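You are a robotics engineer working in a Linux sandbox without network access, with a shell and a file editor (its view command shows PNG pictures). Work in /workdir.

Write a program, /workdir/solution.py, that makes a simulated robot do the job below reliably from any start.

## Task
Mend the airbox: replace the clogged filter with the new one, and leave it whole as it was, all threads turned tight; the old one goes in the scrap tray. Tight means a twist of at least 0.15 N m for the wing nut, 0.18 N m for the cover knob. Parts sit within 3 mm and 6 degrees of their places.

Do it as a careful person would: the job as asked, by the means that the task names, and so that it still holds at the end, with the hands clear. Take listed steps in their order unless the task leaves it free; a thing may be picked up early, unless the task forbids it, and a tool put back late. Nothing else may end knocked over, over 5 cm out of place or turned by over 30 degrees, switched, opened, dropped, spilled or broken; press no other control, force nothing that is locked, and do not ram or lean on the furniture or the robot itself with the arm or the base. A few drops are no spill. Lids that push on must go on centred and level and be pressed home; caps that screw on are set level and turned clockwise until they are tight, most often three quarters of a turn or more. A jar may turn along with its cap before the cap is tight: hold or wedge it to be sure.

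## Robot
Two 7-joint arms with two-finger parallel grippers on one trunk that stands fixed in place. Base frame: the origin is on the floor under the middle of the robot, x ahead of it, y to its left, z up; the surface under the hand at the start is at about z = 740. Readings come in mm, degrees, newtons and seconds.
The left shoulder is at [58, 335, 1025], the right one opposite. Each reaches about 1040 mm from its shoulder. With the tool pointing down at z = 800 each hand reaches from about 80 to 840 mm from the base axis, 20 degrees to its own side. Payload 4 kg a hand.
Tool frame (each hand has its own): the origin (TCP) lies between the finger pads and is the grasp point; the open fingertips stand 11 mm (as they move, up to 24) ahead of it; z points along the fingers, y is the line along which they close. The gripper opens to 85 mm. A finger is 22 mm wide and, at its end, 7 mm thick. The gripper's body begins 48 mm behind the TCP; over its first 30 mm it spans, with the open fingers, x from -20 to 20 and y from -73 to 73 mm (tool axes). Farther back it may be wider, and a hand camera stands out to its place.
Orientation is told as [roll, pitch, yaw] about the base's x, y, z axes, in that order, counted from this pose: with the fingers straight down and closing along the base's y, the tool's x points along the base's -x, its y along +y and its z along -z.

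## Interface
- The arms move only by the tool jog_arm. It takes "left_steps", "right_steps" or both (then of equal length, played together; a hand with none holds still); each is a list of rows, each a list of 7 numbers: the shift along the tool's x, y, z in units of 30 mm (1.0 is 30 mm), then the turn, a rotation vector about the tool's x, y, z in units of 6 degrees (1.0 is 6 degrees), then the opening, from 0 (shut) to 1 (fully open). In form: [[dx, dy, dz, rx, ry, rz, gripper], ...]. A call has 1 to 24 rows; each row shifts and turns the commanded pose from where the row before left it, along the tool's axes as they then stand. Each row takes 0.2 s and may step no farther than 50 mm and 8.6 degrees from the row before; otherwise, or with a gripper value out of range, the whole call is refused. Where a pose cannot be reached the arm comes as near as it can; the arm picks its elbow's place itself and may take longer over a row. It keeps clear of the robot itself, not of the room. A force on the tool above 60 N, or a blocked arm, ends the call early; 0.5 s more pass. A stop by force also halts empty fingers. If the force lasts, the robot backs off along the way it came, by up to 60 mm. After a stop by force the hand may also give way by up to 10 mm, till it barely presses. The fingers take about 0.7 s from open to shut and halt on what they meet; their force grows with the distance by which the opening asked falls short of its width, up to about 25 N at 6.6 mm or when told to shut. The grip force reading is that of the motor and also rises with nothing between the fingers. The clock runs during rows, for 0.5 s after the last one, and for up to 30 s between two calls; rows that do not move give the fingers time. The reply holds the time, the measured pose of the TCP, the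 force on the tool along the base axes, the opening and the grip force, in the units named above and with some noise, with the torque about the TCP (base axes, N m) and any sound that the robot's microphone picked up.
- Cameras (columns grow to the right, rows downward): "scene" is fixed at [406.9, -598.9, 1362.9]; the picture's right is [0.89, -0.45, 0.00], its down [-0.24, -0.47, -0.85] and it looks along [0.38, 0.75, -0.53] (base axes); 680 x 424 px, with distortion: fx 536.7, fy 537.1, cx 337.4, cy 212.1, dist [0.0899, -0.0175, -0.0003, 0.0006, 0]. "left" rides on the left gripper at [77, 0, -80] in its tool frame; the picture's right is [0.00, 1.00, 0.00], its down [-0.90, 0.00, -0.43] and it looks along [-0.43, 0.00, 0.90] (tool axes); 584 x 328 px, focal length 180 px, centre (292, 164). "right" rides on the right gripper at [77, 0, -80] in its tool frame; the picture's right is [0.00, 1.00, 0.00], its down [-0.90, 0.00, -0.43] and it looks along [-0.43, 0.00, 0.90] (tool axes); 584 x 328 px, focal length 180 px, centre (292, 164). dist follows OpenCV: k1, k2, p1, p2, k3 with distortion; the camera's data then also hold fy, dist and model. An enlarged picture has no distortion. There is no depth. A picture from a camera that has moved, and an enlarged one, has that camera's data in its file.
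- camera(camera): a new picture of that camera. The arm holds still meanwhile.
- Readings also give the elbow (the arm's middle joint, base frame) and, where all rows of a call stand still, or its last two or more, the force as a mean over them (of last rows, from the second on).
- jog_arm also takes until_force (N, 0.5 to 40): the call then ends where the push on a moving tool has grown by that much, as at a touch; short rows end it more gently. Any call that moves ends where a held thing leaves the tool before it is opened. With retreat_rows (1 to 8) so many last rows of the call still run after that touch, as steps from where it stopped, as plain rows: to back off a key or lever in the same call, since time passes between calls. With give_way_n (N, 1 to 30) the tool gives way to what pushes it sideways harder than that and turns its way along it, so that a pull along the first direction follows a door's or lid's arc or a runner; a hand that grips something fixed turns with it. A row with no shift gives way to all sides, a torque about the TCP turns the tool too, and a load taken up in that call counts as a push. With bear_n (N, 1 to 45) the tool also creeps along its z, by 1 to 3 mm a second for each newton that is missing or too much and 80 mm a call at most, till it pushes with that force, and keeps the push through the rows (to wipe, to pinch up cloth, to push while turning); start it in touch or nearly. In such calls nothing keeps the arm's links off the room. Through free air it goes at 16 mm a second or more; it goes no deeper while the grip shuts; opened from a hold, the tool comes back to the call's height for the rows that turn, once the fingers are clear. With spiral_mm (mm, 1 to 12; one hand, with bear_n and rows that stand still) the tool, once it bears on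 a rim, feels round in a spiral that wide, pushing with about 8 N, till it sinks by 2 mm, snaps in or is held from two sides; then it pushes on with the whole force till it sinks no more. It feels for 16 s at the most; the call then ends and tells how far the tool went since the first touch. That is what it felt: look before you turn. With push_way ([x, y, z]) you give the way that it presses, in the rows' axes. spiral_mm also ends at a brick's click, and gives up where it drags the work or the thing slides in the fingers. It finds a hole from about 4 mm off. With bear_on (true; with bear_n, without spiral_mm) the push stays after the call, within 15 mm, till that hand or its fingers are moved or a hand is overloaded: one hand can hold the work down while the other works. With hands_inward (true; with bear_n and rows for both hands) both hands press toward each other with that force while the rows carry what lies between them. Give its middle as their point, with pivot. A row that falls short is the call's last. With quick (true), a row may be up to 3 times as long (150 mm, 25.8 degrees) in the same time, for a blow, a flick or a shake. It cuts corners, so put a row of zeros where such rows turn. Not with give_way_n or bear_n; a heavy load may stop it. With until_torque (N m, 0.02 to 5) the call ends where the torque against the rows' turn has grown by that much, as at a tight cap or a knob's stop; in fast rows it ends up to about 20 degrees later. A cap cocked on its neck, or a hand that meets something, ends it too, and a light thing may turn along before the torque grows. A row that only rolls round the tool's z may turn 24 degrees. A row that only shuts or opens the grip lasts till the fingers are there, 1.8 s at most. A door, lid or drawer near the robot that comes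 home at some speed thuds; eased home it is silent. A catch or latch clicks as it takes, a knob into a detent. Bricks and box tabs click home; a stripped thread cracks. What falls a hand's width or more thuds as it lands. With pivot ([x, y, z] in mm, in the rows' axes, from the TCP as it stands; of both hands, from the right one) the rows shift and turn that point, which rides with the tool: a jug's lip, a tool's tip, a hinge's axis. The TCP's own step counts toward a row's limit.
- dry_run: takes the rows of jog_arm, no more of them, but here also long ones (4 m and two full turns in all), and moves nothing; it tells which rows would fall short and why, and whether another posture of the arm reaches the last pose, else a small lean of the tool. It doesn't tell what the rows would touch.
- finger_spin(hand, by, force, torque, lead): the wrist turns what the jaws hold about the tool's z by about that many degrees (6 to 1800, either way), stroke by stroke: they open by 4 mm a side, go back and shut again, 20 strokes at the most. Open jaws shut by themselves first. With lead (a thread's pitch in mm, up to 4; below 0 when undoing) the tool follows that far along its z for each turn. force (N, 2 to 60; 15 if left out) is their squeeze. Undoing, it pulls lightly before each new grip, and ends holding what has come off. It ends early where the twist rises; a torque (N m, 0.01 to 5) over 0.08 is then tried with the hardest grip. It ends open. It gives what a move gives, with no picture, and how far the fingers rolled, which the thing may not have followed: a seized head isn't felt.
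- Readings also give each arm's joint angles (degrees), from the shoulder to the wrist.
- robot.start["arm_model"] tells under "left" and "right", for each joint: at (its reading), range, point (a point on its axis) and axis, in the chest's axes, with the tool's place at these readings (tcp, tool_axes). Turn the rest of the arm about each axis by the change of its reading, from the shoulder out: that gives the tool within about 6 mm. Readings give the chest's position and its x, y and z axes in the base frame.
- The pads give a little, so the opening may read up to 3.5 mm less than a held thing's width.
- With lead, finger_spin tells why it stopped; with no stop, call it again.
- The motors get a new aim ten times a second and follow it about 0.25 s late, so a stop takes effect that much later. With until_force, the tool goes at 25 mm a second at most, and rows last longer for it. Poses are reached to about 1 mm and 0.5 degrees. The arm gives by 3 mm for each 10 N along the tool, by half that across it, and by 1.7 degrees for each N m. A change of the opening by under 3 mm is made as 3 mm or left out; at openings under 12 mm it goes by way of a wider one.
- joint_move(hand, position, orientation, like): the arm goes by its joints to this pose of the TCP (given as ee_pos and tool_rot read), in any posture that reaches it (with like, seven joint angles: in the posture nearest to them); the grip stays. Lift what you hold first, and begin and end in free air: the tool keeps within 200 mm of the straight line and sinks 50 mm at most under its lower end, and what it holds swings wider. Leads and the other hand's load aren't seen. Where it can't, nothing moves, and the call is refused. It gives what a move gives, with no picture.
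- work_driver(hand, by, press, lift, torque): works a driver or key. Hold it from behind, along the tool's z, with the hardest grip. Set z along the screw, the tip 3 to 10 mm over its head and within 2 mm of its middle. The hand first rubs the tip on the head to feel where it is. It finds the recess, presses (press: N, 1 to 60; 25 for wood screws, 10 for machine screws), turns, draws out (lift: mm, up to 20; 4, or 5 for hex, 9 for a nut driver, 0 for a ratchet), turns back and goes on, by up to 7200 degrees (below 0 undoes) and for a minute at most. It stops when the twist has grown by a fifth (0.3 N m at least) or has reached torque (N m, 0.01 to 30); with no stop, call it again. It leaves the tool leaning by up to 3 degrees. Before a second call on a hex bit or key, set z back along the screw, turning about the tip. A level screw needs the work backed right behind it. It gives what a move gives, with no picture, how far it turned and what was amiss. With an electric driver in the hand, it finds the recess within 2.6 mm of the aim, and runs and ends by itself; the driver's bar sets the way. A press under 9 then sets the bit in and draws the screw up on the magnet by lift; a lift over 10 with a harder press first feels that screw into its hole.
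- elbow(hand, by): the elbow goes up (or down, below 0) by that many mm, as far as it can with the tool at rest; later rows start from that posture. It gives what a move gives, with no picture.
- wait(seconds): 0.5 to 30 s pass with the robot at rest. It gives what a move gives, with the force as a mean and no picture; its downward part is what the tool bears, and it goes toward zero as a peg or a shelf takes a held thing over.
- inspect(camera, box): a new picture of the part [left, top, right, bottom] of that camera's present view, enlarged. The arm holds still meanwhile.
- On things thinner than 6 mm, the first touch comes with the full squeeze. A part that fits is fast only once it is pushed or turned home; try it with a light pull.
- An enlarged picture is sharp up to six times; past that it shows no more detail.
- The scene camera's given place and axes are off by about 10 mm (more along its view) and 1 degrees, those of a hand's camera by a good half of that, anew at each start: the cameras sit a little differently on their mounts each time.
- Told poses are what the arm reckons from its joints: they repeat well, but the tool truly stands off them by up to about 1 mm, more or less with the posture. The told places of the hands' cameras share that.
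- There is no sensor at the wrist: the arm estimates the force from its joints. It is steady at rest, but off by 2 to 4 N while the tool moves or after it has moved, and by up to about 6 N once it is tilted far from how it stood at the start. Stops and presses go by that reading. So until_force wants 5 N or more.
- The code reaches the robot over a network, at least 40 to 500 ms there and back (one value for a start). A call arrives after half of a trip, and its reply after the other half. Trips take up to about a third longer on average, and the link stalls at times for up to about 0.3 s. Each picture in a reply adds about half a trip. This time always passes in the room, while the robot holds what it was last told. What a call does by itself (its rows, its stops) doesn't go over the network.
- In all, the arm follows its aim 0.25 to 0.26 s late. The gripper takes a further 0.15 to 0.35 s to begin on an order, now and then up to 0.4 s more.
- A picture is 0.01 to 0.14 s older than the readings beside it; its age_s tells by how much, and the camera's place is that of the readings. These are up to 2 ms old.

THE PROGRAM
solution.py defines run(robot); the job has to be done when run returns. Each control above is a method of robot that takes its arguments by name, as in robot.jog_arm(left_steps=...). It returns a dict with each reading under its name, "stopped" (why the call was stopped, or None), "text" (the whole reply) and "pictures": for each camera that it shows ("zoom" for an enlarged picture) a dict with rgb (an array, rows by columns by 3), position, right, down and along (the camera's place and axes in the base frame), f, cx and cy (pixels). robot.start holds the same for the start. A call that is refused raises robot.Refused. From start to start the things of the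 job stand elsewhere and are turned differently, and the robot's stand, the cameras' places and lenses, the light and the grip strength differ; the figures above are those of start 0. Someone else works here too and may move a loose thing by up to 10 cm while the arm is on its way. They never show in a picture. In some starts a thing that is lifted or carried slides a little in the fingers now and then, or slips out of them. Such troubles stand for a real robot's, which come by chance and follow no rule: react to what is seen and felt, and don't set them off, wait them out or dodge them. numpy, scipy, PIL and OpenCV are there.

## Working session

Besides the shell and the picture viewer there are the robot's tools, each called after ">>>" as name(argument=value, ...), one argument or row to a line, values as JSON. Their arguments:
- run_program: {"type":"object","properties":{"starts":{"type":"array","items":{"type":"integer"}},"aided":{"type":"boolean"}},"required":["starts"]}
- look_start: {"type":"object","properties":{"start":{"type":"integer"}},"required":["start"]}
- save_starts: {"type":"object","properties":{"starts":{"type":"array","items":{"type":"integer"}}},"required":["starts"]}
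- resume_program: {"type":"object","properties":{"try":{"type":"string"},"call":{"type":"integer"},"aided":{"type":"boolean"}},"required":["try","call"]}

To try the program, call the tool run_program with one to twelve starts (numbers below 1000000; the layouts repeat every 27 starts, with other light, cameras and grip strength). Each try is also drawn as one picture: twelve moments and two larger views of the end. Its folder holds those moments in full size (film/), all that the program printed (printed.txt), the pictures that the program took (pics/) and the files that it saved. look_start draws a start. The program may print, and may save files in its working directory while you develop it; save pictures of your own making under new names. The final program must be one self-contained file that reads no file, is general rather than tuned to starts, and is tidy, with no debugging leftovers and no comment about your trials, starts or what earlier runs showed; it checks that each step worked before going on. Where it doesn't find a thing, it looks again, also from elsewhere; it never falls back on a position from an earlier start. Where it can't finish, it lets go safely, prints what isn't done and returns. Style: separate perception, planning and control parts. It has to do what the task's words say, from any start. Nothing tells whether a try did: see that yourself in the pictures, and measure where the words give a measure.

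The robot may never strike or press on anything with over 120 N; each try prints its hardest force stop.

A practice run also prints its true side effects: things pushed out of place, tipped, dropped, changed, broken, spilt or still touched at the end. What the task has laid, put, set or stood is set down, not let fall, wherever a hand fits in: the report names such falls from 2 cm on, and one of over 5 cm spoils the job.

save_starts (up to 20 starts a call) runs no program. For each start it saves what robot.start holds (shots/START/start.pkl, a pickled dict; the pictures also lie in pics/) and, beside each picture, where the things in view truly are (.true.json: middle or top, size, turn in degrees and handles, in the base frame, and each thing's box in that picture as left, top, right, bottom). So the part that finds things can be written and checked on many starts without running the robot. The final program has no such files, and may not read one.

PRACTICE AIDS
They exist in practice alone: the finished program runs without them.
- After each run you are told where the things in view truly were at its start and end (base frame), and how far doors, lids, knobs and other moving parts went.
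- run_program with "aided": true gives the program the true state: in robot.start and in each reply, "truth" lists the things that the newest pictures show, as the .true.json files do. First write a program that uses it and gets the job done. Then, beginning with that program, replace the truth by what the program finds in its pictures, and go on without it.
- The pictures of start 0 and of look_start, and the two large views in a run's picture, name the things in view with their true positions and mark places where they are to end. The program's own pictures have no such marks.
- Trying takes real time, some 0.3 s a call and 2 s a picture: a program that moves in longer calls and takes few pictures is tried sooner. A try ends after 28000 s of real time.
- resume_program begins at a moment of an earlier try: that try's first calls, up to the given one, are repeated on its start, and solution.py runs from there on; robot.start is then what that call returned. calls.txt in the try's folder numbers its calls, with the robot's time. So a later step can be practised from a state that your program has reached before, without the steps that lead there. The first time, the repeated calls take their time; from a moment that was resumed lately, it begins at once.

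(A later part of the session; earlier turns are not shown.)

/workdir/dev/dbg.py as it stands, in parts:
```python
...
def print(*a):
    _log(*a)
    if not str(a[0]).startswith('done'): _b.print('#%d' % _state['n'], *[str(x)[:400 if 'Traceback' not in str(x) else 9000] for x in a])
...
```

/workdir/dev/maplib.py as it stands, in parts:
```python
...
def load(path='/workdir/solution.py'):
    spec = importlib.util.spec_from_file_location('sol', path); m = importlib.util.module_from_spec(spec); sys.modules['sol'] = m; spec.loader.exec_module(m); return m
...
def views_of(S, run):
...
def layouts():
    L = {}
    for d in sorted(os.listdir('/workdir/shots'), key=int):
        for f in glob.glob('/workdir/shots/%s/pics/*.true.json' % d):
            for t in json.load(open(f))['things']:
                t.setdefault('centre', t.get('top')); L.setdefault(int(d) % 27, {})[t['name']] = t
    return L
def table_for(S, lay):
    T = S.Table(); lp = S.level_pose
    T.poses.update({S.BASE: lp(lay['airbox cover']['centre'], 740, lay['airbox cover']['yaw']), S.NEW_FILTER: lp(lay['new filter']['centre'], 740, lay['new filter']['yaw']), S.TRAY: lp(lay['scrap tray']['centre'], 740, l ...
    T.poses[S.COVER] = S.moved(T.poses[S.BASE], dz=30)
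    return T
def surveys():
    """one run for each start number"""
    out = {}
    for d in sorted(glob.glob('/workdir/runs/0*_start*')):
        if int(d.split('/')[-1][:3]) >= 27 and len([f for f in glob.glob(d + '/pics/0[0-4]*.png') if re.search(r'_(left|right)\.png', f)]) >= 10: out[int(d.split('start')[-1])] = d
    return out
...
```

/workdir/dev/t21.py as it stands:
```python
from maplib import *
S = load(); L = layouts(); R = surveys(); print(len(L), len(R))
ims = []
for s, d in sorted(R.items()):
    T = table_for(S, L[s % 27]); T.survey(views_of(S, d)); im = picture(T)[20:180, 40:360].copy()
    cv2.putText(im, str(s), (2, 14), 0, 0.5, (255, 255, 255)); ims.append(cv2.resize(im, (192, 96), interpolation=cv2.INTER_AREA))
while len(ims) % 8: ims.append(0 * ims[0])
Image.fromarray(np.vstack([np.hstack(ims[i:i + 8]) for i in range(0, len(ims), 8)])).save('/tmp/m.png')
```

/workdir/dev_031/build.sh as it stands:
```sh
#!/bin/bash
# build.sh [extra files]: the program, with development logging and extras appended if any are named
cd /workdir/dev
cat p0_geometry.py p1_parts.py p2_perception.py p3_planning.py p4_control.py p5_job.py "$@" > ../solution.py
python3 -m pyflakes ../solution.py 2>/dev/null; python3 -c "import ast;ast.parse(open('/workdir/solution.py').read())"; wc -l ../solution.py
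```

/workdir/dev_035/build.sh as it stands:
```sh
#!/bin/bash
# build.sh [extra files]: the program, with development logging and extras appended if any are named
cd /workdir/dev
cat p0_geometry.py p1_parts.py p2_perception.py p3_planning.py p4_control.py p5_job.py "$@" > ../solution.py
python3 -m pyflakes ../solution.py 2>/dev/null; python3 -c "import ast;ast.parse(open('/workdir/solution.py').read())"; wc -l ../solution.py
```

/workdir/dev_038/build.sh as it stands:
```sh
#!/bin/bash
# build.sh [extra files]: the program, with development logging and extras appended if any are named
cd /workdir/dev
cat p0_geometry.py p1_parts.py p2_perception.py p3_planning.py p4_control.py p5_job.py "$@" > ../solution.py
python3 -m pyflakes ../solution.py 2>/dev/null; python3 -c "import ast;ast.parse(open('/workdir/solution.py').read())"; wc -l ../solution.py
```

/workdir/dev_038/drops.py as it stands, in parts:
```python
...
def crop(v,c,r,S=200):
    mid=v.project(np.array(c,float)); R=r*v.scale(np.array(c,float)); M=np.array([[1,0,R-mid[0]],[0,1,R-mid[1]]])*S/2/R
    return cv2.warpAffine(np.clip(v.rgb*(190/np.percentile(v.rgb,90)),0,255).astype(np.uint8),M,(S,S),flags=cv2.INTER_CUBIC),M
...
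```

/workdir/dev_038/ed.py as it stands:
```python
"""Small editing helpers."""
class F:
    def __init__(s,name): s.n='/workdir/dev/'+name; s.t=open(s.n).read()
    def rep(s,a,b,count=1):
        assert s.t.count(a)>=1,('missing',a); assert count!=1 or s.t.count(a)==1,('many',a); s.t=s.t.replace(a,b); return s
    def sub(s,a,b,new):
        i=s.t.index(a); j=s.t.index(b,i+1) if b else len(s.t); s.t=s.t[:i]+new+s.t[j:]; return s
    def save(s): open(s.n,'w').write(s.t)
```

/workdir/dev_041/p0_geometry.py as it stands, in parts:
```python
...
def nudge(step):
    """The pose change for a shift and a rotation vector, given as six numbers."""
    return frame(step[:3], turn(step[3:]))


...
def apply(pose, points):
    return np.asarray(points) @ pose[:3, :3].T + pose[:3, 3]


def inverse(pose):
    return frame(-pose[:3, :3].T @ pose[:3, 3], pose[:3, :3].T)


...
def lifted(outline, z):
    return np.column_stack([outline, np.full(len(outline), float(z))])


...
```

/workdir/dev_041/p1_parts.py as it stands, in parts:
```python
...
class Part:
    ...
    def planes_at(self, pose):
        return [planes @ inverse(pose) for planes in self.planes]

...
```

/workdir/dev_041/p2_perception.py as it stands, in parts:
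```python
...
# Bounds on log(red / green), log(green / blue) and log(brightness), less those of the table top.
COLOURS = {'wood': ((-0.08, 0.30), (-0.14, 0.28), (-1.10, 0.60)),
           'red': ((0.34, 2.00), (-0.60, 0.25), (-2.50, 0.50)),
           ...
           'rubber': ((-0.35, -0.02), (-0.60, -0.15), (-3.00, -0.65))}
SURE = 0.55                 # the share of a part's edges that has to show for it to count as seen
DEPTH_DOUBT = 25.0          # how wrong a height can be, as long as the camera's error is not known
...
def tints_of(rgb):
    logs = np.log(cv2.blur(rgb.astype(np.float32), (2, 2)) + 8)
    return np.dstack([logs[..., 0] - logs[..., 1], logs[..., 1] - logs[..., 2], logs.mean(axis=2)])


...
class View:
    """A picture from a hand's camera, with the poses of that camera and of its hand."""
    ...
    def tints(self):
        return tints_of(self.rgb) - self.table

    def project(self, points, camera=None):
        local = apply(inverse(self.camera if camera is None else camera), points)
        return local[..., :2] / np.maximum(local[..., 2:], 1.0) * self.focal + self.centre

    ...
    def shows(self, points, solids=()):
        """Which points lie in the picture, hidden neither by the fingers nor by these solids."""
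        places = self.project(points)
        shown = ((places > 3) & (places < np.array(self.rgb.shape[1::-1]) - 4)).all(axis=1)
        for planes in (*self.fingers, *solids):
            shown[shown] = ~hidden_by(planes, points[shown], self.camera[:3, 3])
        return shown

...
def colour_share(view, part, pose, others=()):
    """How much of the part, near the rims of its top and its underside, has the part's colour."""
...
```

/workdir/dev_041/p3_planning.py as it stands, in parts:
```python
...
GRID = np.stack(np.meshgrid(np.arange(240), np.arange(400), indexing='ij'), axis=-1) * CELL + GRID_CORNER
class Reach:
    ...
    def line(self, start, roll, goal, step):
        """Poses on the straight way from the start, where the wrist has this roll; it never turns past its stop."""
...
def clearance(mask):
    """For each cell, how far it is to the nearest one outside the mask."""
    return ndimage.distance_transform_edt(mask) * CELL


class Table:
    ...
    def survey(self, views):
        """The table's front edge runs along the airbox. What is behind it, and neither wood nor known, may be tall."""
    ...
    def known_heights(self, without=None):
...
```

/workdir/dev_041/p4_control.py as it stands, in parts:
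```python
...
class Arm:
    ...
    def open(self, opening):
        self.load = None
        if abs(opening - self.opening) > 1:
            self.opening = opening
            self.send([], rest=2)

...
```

View /tmp/m.png

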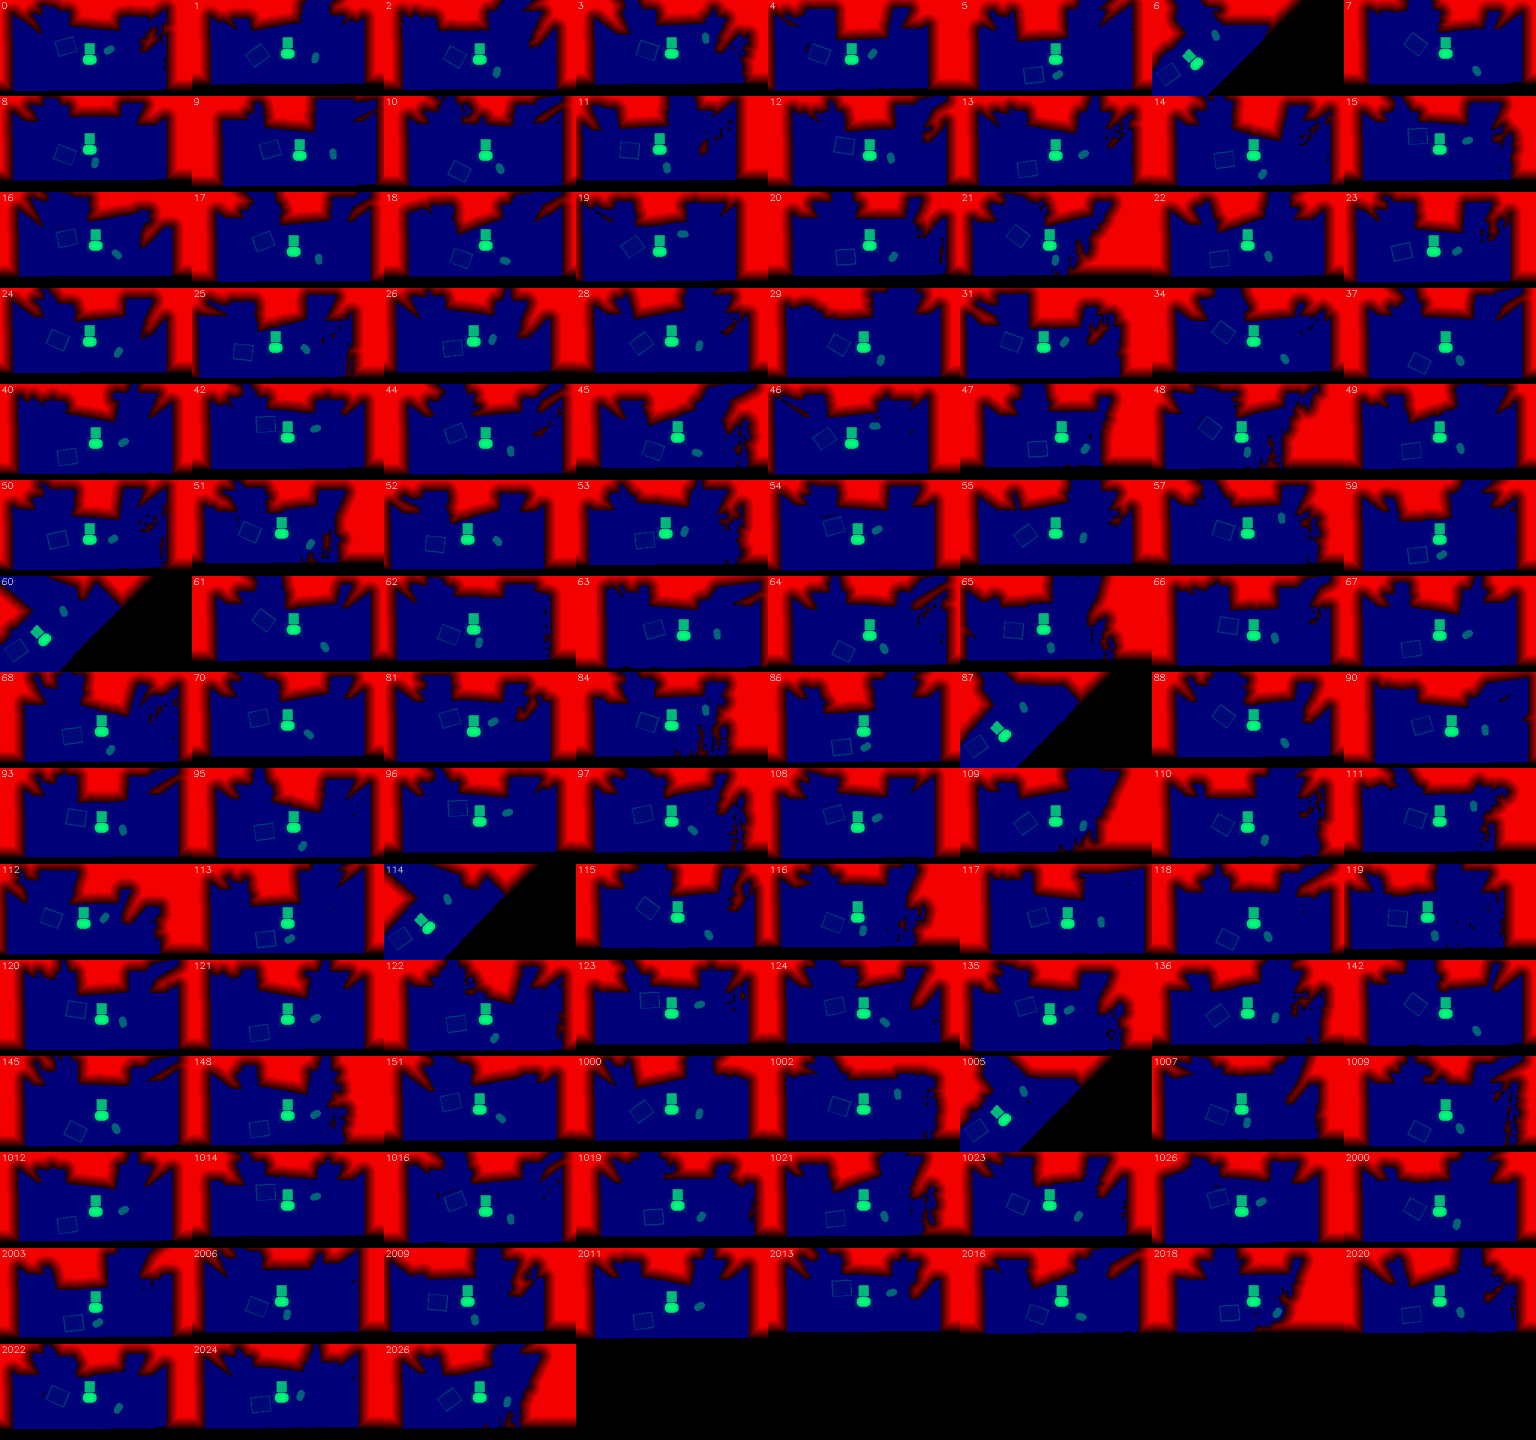

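```bash
cd /workdir/dev; cat > t22.py <<'E'
from maplib import *
from scipy import ndimage
S = load(); L = layouts(); R = surveys(); data = {}
rng = np.random.default_rng(0)
for s, d in sorted(R.items()):
    T = table_for(S, L[s % 27]); views = views_of(S, d); T.survey(views)
    P = S.lifted(S.GRID.reshape(-1, 2), 740); base = T.poses[S.BASE]
    if base[:2, 1] @ base[:2, 3] < 0: base = base @ S.nudge([0, 0, 0, 0, 0, 180])
    along, back, _ = S.apply(S.inverse(base), P).T
    fe = T.from_edge.ravel(); far = (S.clearance(T.known_heights() == 0) > 25).ravel()
    sets = {'wood': (fe > 25) & (back < 90) & (np.abs(along) < 520) & far,
            'leaf': (ndimage.binary_erosion(T.strange > 0, iterations=4).ravel()) & (np.abs(along) < 130) & (back > 150) & (back < 380),
            'floor': (fe == 0) & (S.clearance(T.from_edge == 0).ravel() > 25) & (S.clearance(T.from_edge == 0).ravel() < 120) & (np.abs(along) < 350)}
    solids = [pl for part, pose in T.poses.items() for pl in part.planes_at(pose)]
    for name, m in sets.items():
        out = []
        for k, v in enumerate(views):
            Q = P[m]; Q = Q[rng.random(len(Q)) < 0.12]
            if not len(Q): continue
            Q = Q[v.shows(Q, solids)]; u = v.project(Q).round().astype(int)
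            out.append(np.column_stack([v.tints[u[:, 1], u[:, 0]], np.tile(v.table, (len(u), 1)), np.full(len(u), k)]))
        data[s, name] = np.vstack(out) if out else np.zeros((0, 7))
pickle.dump(data, open('/tmp/tints.pkl', 'wb'))
E
time python3 t22.py; cat > t23.py <<'E'
import pickle, numpy as np, cv2
from PIL import Image
D = pickle.load(open('/tmp/tints.pkl', 'rb'))
A = {n: np.vstack([v for (s, k), v in D.items() if k == n]) for n in ('wood', 'leaf', 'floor')}
print({n: len(a) for n, a in A.items()})
def panel(fx, fy, rx, ry, title):
    ch = []
    for n in ('leaf', 'wood', 'floor'):
        h = np.histogram2d(fy(A[n]), fx(A[n]), 250, [ry, rx])[0][::-1]; ch.append(np.log1p(h / len(A[n]) * 3e5) / 7)
    im = cv2.resize((np.clip(np.dstack(ch), 0, 1) * 255).astype(np.uint8), (500, 500), interpolation=0)
    for t in np.arange(-3, 7, .1):
        y = int(500 - (t - ry[0]) / (ry[1] - ry[0]) * 500); cv2.putText(im, '%.1f' % t, (0, y), 0, .35, (255, 255, 255)); cv2.line(im, (25, y), (35, y), (255, 255, 255))
    for t in np.arange(-3, 7, .2):
        x = int((t - rx[0]) / (rx[1] - rx[0]) * 500); cv2.putText(im, '%.1f' % t, (x - 8, 490), 0, .35, (255, 255, 255)); cv2.line(im, (x, 470), (x, 480), (255, 255, 255))
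    cv2.putText(im, title, (60, 16), 0, .5, (255, 255, 255)); return im
ims = [panel(lambda a: a[:, 2], lambda a: a[:, 0], (-1.2, 1.1), (-.5, .3), 'RG vs L'), panel(lambda a: a[:, 2], lambda a: a[:, 1], (-1.2, 1.1), (-.6, .3), 'GB vs L'),
       panel(lambda a: a[:, 1], lambda a: a[:, 0], (-.6, .3), (-.5, .3), 'RG vs GB')]
Image.fromarray(np.hstack(ims)).save('/tmp/m.png')
E
python3 t23.py
```

```text
{'wood': 565708, 'leaf': 65339, 'floor': 130721}
real	0m46.029s
user	1m27.192s
sys	0m0.471s
```

View /tmp/m.png

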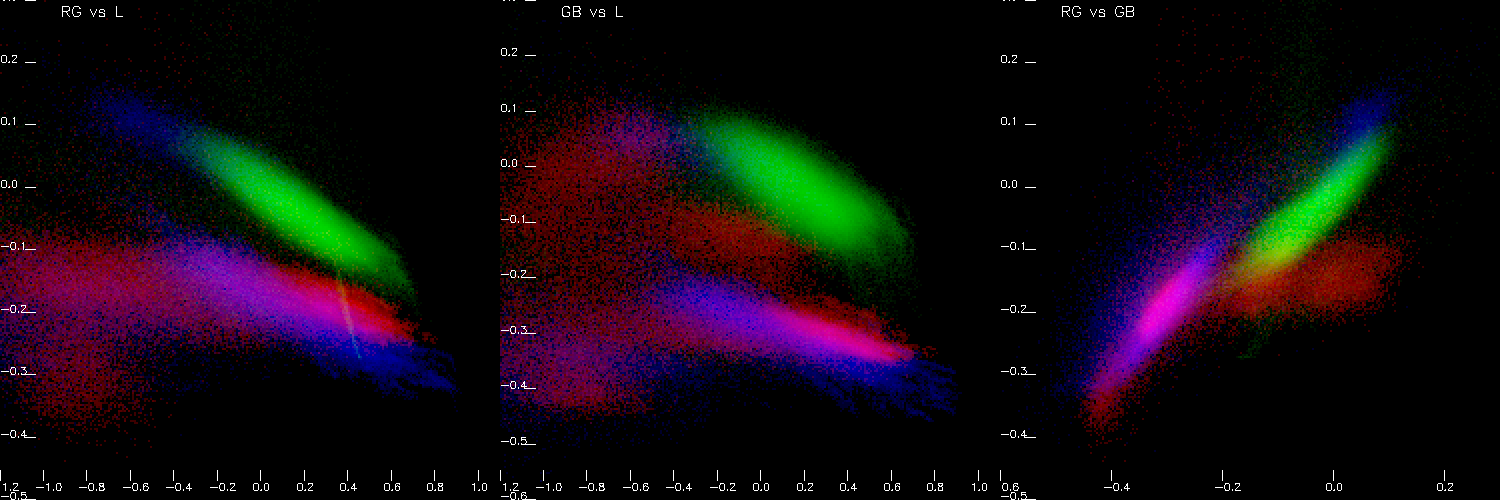

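```bash
cd /workdir/dev; cat > t24.py <<'E'
import pickle, numpy as np
D = pickle.load(open('/tmp/tints.pkl', 'rb'))
def rate(a, k0, k1, lo0, lo1, top):
    p = np.maximum(a[:, 2], 0); r, g = a[:, 0] + k0 * p, a[:, 1] + k1 * p
    return ((r > lo0) & (r < .3) & (g > lo1) & (g < .28) & (a[:, 2] > -1.1) & (a[:, 2] < top)).mean() if len(a) > 50 else np.nan
starts = sorted({s for s, _ in D})
for cfg in [(0, 0, -.08, -.14, .6), (.15, .15, -.08, -.14, 1.2), (.2, .2, -.08, -.14, 1.2), (.25, .2, -.08, -.14, 1.2), (.2, .15, -.08, -.14, 1.2), (.25, .25, -.08, -.14, 1.2), (.3, .2, -.08, -.14, 1.2)]:
    out = []
    for n in ('wood', 'leaf', 'floor'):
        r = np.array([rate(D[s, n], *cfg) for s in starts]); w = np.nanargmin(r) if n == 'wood' else np.nanargmax(r)
        out.append('%s mean %.3f worst %.3f (%d)' % (n, np.nanmean(r), r[w], starts[w]))
    print(cfg, *out, sep=' | ')
for s in starts:
    a = D[s, 'wood']; m = (a[:, 0] < -.2) & (a[:, 2] > .3)
    if m.sum() > 20: print(s, m.sum(), len(a), a[m].mean(0).round(2))
E
python3 t24.py
```

```text
(0, 0, -0.08, -0.14, 0.6) | wood mean 0.809 worst 0.463 (2018) | leaf mean 0.007 worst 0.036 (9) | floor mean 0.040 worst 0.098 (19)
(0.15, 0.15, -0.08, -0.14, 1.2) | wood mean 0.988 worst 0.835 (3) | leaf mean 0.007 worst 0.036 (9) | floor mean 0.040 worst 0.098 (19)
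(0.2, 0.2, -0.08, -0.14, 1.2) | wood mean 0.989 worst 0.863 (3) | leaf mean 0.007 worst 0.036 (9) | floor mean 0.040 worst 0.098 (19)
(0.25, 0.2, -0.08, -0.14, 1.2) | wood mean 0.989 worst 0.895 (3) | leaf mean 0.008 worst 0.036 (9) | floor mean 0.040 worst 0.098 (19)
(0.2, 0.15, -0.08, -0.14, 1.2) | wood mean 0.988 worst 0.861 (3) | leaf mean 0.007 worst 0.036 (9) | floor mean 0.040 worst 0.098 (19)
(0.25, 0.25, -0.08, -0.14, 1.2) | wood mean 0.989 worst 0.895 (3) | leaf mean 0.009 worst 0.090 (47) | floor mean 0.040 worst 0.098 (19)
(0.3, 0.2, -0.08, -0.14, 1.2) | wood mean 0.989 worst 0.922 (3) | leaf mean 0.008 worst 0.036 (9) | floor mean 0.040 worst 0.098 (19)
3 306 4782 [-0.23 -0.14  0.42  0.27  0.4   5.04  3.95]
```

```bash
cd /workdir/dev; cat > e10.py <<'E'
from ed import F
f = F('p2_perception.py')
f.rep("""COLOURS = {'wood': ((-0.08, 0.30), (-0.14, 0.28), (-1.10, 0.60)),""", """COLOURS = {'wood': ((-0.08, 0.30), (-0.14, 0.28), (-1.10, 1.20)),""")
f.rep("""SURE = 0.55 """, """PALING = [0.25, 0.2, 0]     # how much these fall with the log(brightness) of what is brighter than the table top
SURE = 0.55 """)
f.rep("""        return tints_of(self.rgb) - self.table
""", """        tints = tints_of(self.rgb) - self.table
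        return tints + np.maximum(tints[..., 2:], 0) * PALING
""")
f.save()
E
cp ../solution.py /tmp/old_solution.py; python3 e10.py; ./build.sh; python3 t21.py
cat > t25.py <<'E'
from maplib import *
import collections
A = load('/tmp/old_solution.py'); B = load()
fs = sorted(glob.glob('/workdir/runs/03[0-9]*/loc*.pkl') + glob.glob('/workdir/runs/040*/loc*.pkl')); rng = np.random.default_rng(0); rng.shuffle(fs); res = collections.defaultdict(list)
def view(S, d):
    v = S.View.__new__(S.View); v.rgb = cv2.imdecode(d['jpg'], 1); v.directions = {}
    for k in ('told', 'camera', 'hand', 'table', 'fingers', 'focal', 'centre'): setattr(v, k, d[k])
    return v
for f in fs[:2500]:
    d = pickle.load(open(f, 'rb'))
    if not d['ok']: continue
    out = []
    for S in (A, B):
        part = {p.name: p for p in (*S.FILTERS, *S.STACK, S.TRAY)}[d['part']]; v = view(S, d)
        other = {S.NEW_FILTER: S.OLD_FILTER, S.OLD_FILTER: S.NEW_FILTER}.get(part)
        out += [S.colour_share(v, part, d['pose'], d['others']), S.colour_share(v, other, d['pose'], d['others']) if other else 0]
    res[d['part']].append(out)
for k, r in res.items():
    r = np.array(r); print(k, len(r), 'old', np.percentile(r[:, 0], [0, 1, 10, 50]).round(2), 'new', np.percentile(r[:, 2], [0, 1, 10, 50]).round(2), 'worst change', (r[:, 2] - r[:, 0]).min().round(2), 'as other', r[:, 1].max().round(2), r[:, 3].max().round(2))
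E
time python3 t25.py
```

```text
1987 ../solution.py
27 115
cover 598 old [0.17 0.33 0.58 0.75] new [0.17 0.32 0.59 0.76] worst change -0.14 as other 0.0 0.0
wing nut 303 old [1. 1. 1. 1.] new [1. 1. 1. 1.] worst change 0.0 as other 0.0 0.0
cover knob 504 old [0.52 0.74 0.82 0.92] new [0.52 0.74 0.82 0.92] worst change 0.0 as other 0.0 0.0
clogged filter 195 old [0.57 0.75 0.87 0.96] new [0.57 0.75 0.87 0.96] worst change 0.0 as other 0.27 0.27
new filter 266 old [0.77 0.89 0.92 0.96] new [0.77 0.89 0.92 0.96] worst change 0.0 as other 0.1 0.1
scrap tray 179 old [0.43 0.46 0.65 0.93] new [0.43 0.46 0.65 0.93] worst change 0.0 as other 0.0 0.0
sealing plate 317 old [1. 1. 1. 1.] new [1. 1. 1. 1.] worst change 0.0 as other 0.0 0.0
real	0m46.824s
user	0m44.018s
sys	0m0.734s
```

View /tmp/m.png

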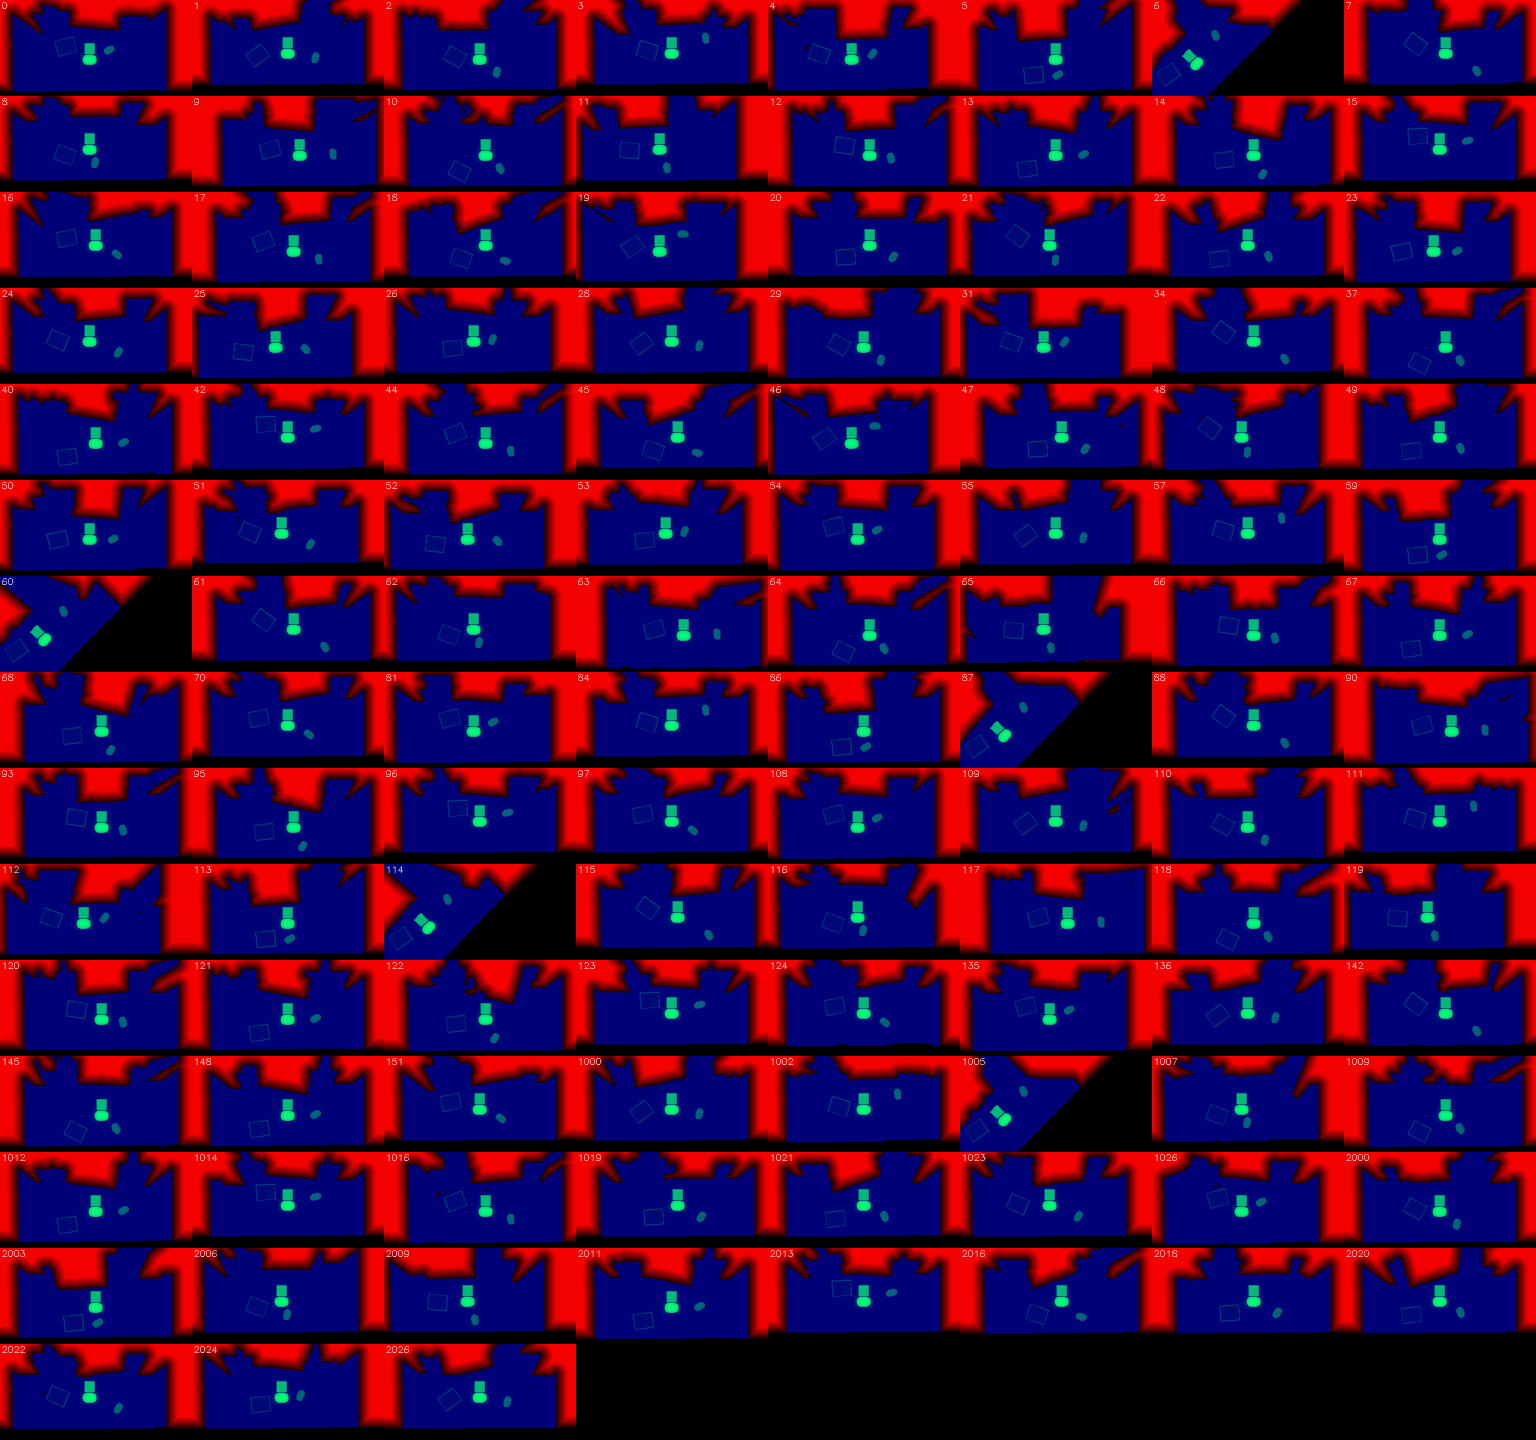

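```bash
cd /workdir/runs; ls 041_start2009/film; cat > ../dev/ends.py <<'E'
import sys
from PIL import Image, ImageDraw
ims = []
for d in sys.argv[1:]:
    im = Image.open('/workdir/runs/%s/film.png' % d).convert('RGB').crop((0, 600, 640, 1000)).resize((512, 320)); ImageDraw.Draw(im).text((4, 4), d, fill='yellow'); ims.append(im)
cols = min(3, len(ims)); M = Image.new('RGB', (512 * cols, 320 * -(-len(ims) // cols)))
for k, im in enumerate(ims): M.paste(im, (k % cols * 512, k // cols * 320))
M.save('/tmp/m.png')
E
python3 ../dev/ends.py 041_start2009 041_start2020 041_start2024 038_start1002 038_start1007 038_start1016 038_start1021
```

```text
00_0s.png
01_38s.png
02_79s.png
03_120s.png
04_176s.png
05_246s.png
06_345s.png
07_479s.png
08_658s.png
09_776s.png
10_911s.png
11_1018s.png
```

View /tmp/m.png

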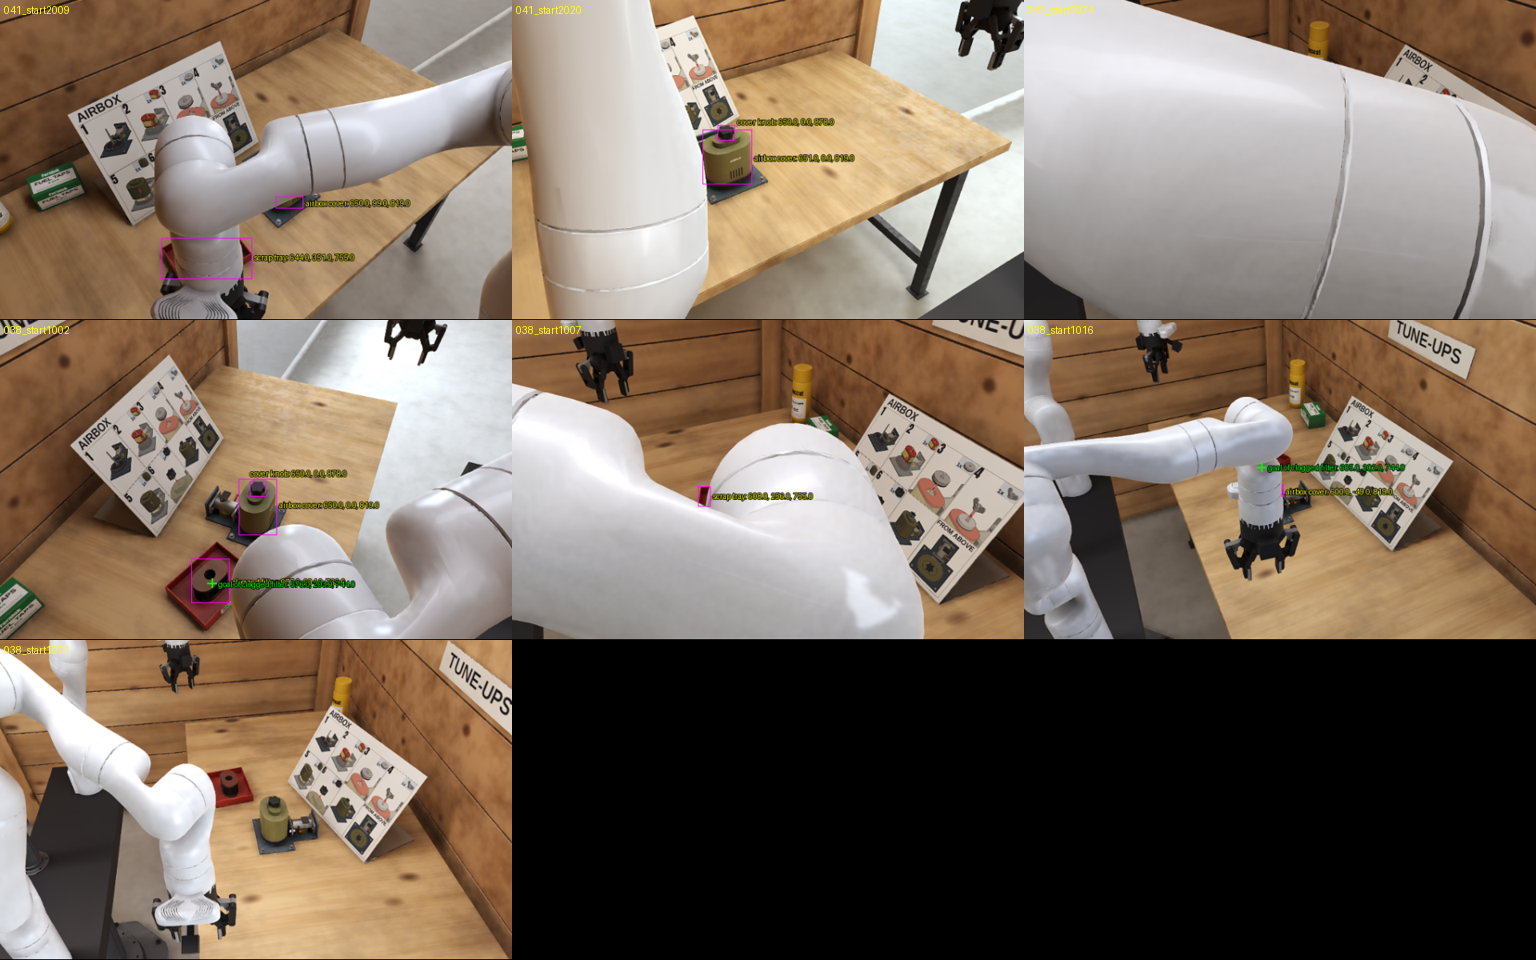

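```bash
cd /workdir/dev; cat > trays.py <<'E'
from maplib import *
from PIL import ImageDraw
L = layouts(); ims = []
for d in sys.argv[1:]:
    tray = np.array(L[int(d.split('start')[1]) % 27]['scrap tray']['centre'], float); best = None
    for f in sorted(glob.glob('/workdir/runs/%s/pics/*_zoom.json' % d), key=lambda f: int(f.split('/')[-1].split('_')[0])):
        c = json.load(open(f)); r = tray - c['position']; z = r @ c['along']
        u = np.array([r @ c['right'], r @ c['down']]) / z * c['f'] + [c['cx'], c['cy']]
        im = Image.open(f[:-4] + 'png')
        if z > 0 and (np.abs(u / im.size - .5) < .25).all(): best = f
    im = Image.open(best[:-4] + 'png').convert('RGB').resize((384, 216)); ImageDraw.Draw(im).text((4, 4), d + ' ' + best.split('/')[-1], fill='yellow'); ims.append(im)
cols = min(4, len(ims)); M = Image.new('RGB', (384 * cols, 216 * -(-len(ims) // cols)))
for k, im in enumerate(ims): M.paste(im, (k % cols * 384, k // cols * 216))
M.save('/tmp/m.png')
E
python3 trays.py 041_start2009 041_start2020 041_start2024 038_start1007 038_start1016
```

```text
(no output)
```

View /tmp/m.png

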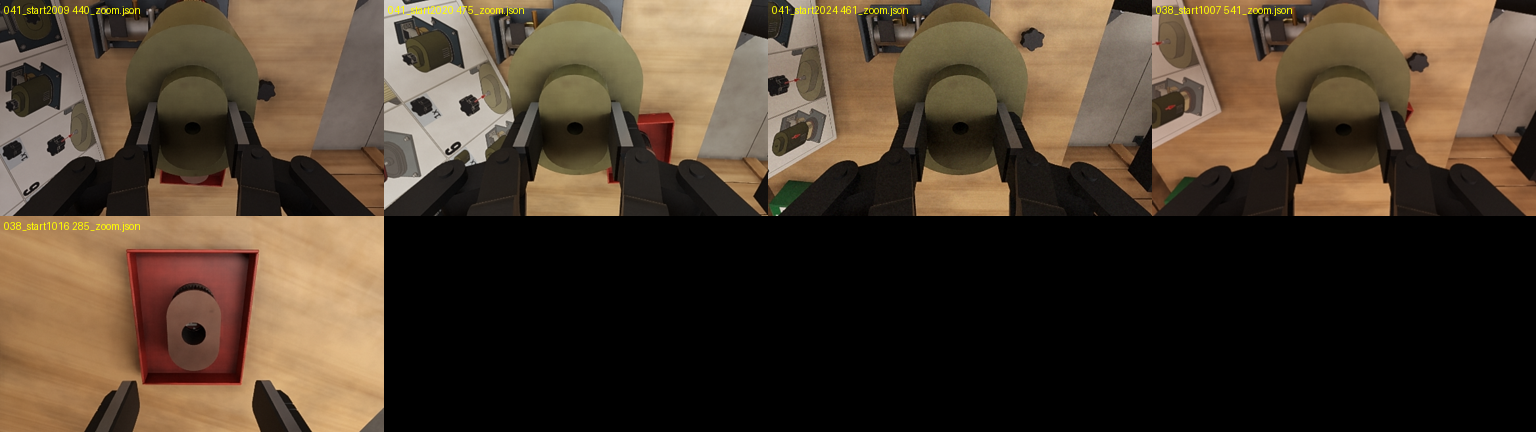

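```bash
cd /workdir/dev; sed -i 's/if z > 0 and/if z > 0 and np.hypot(*r[:2]) < 100 and/' trays.py; python3 trays.py 041_start2009 041_start2020 041_start2024 038_start1007
```

```text
(no output)
```

View /tmp/m.png

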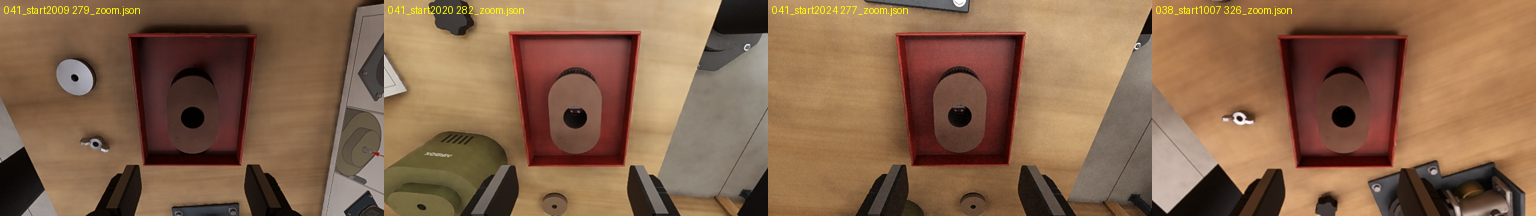

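```bash
cd /workdir/dev; ./build.sh dbg.py; df -h /workdir | tail -1
```

```text
2063 ../solution.py
/dev/vda        252G  8.5G   73G  11% /
```

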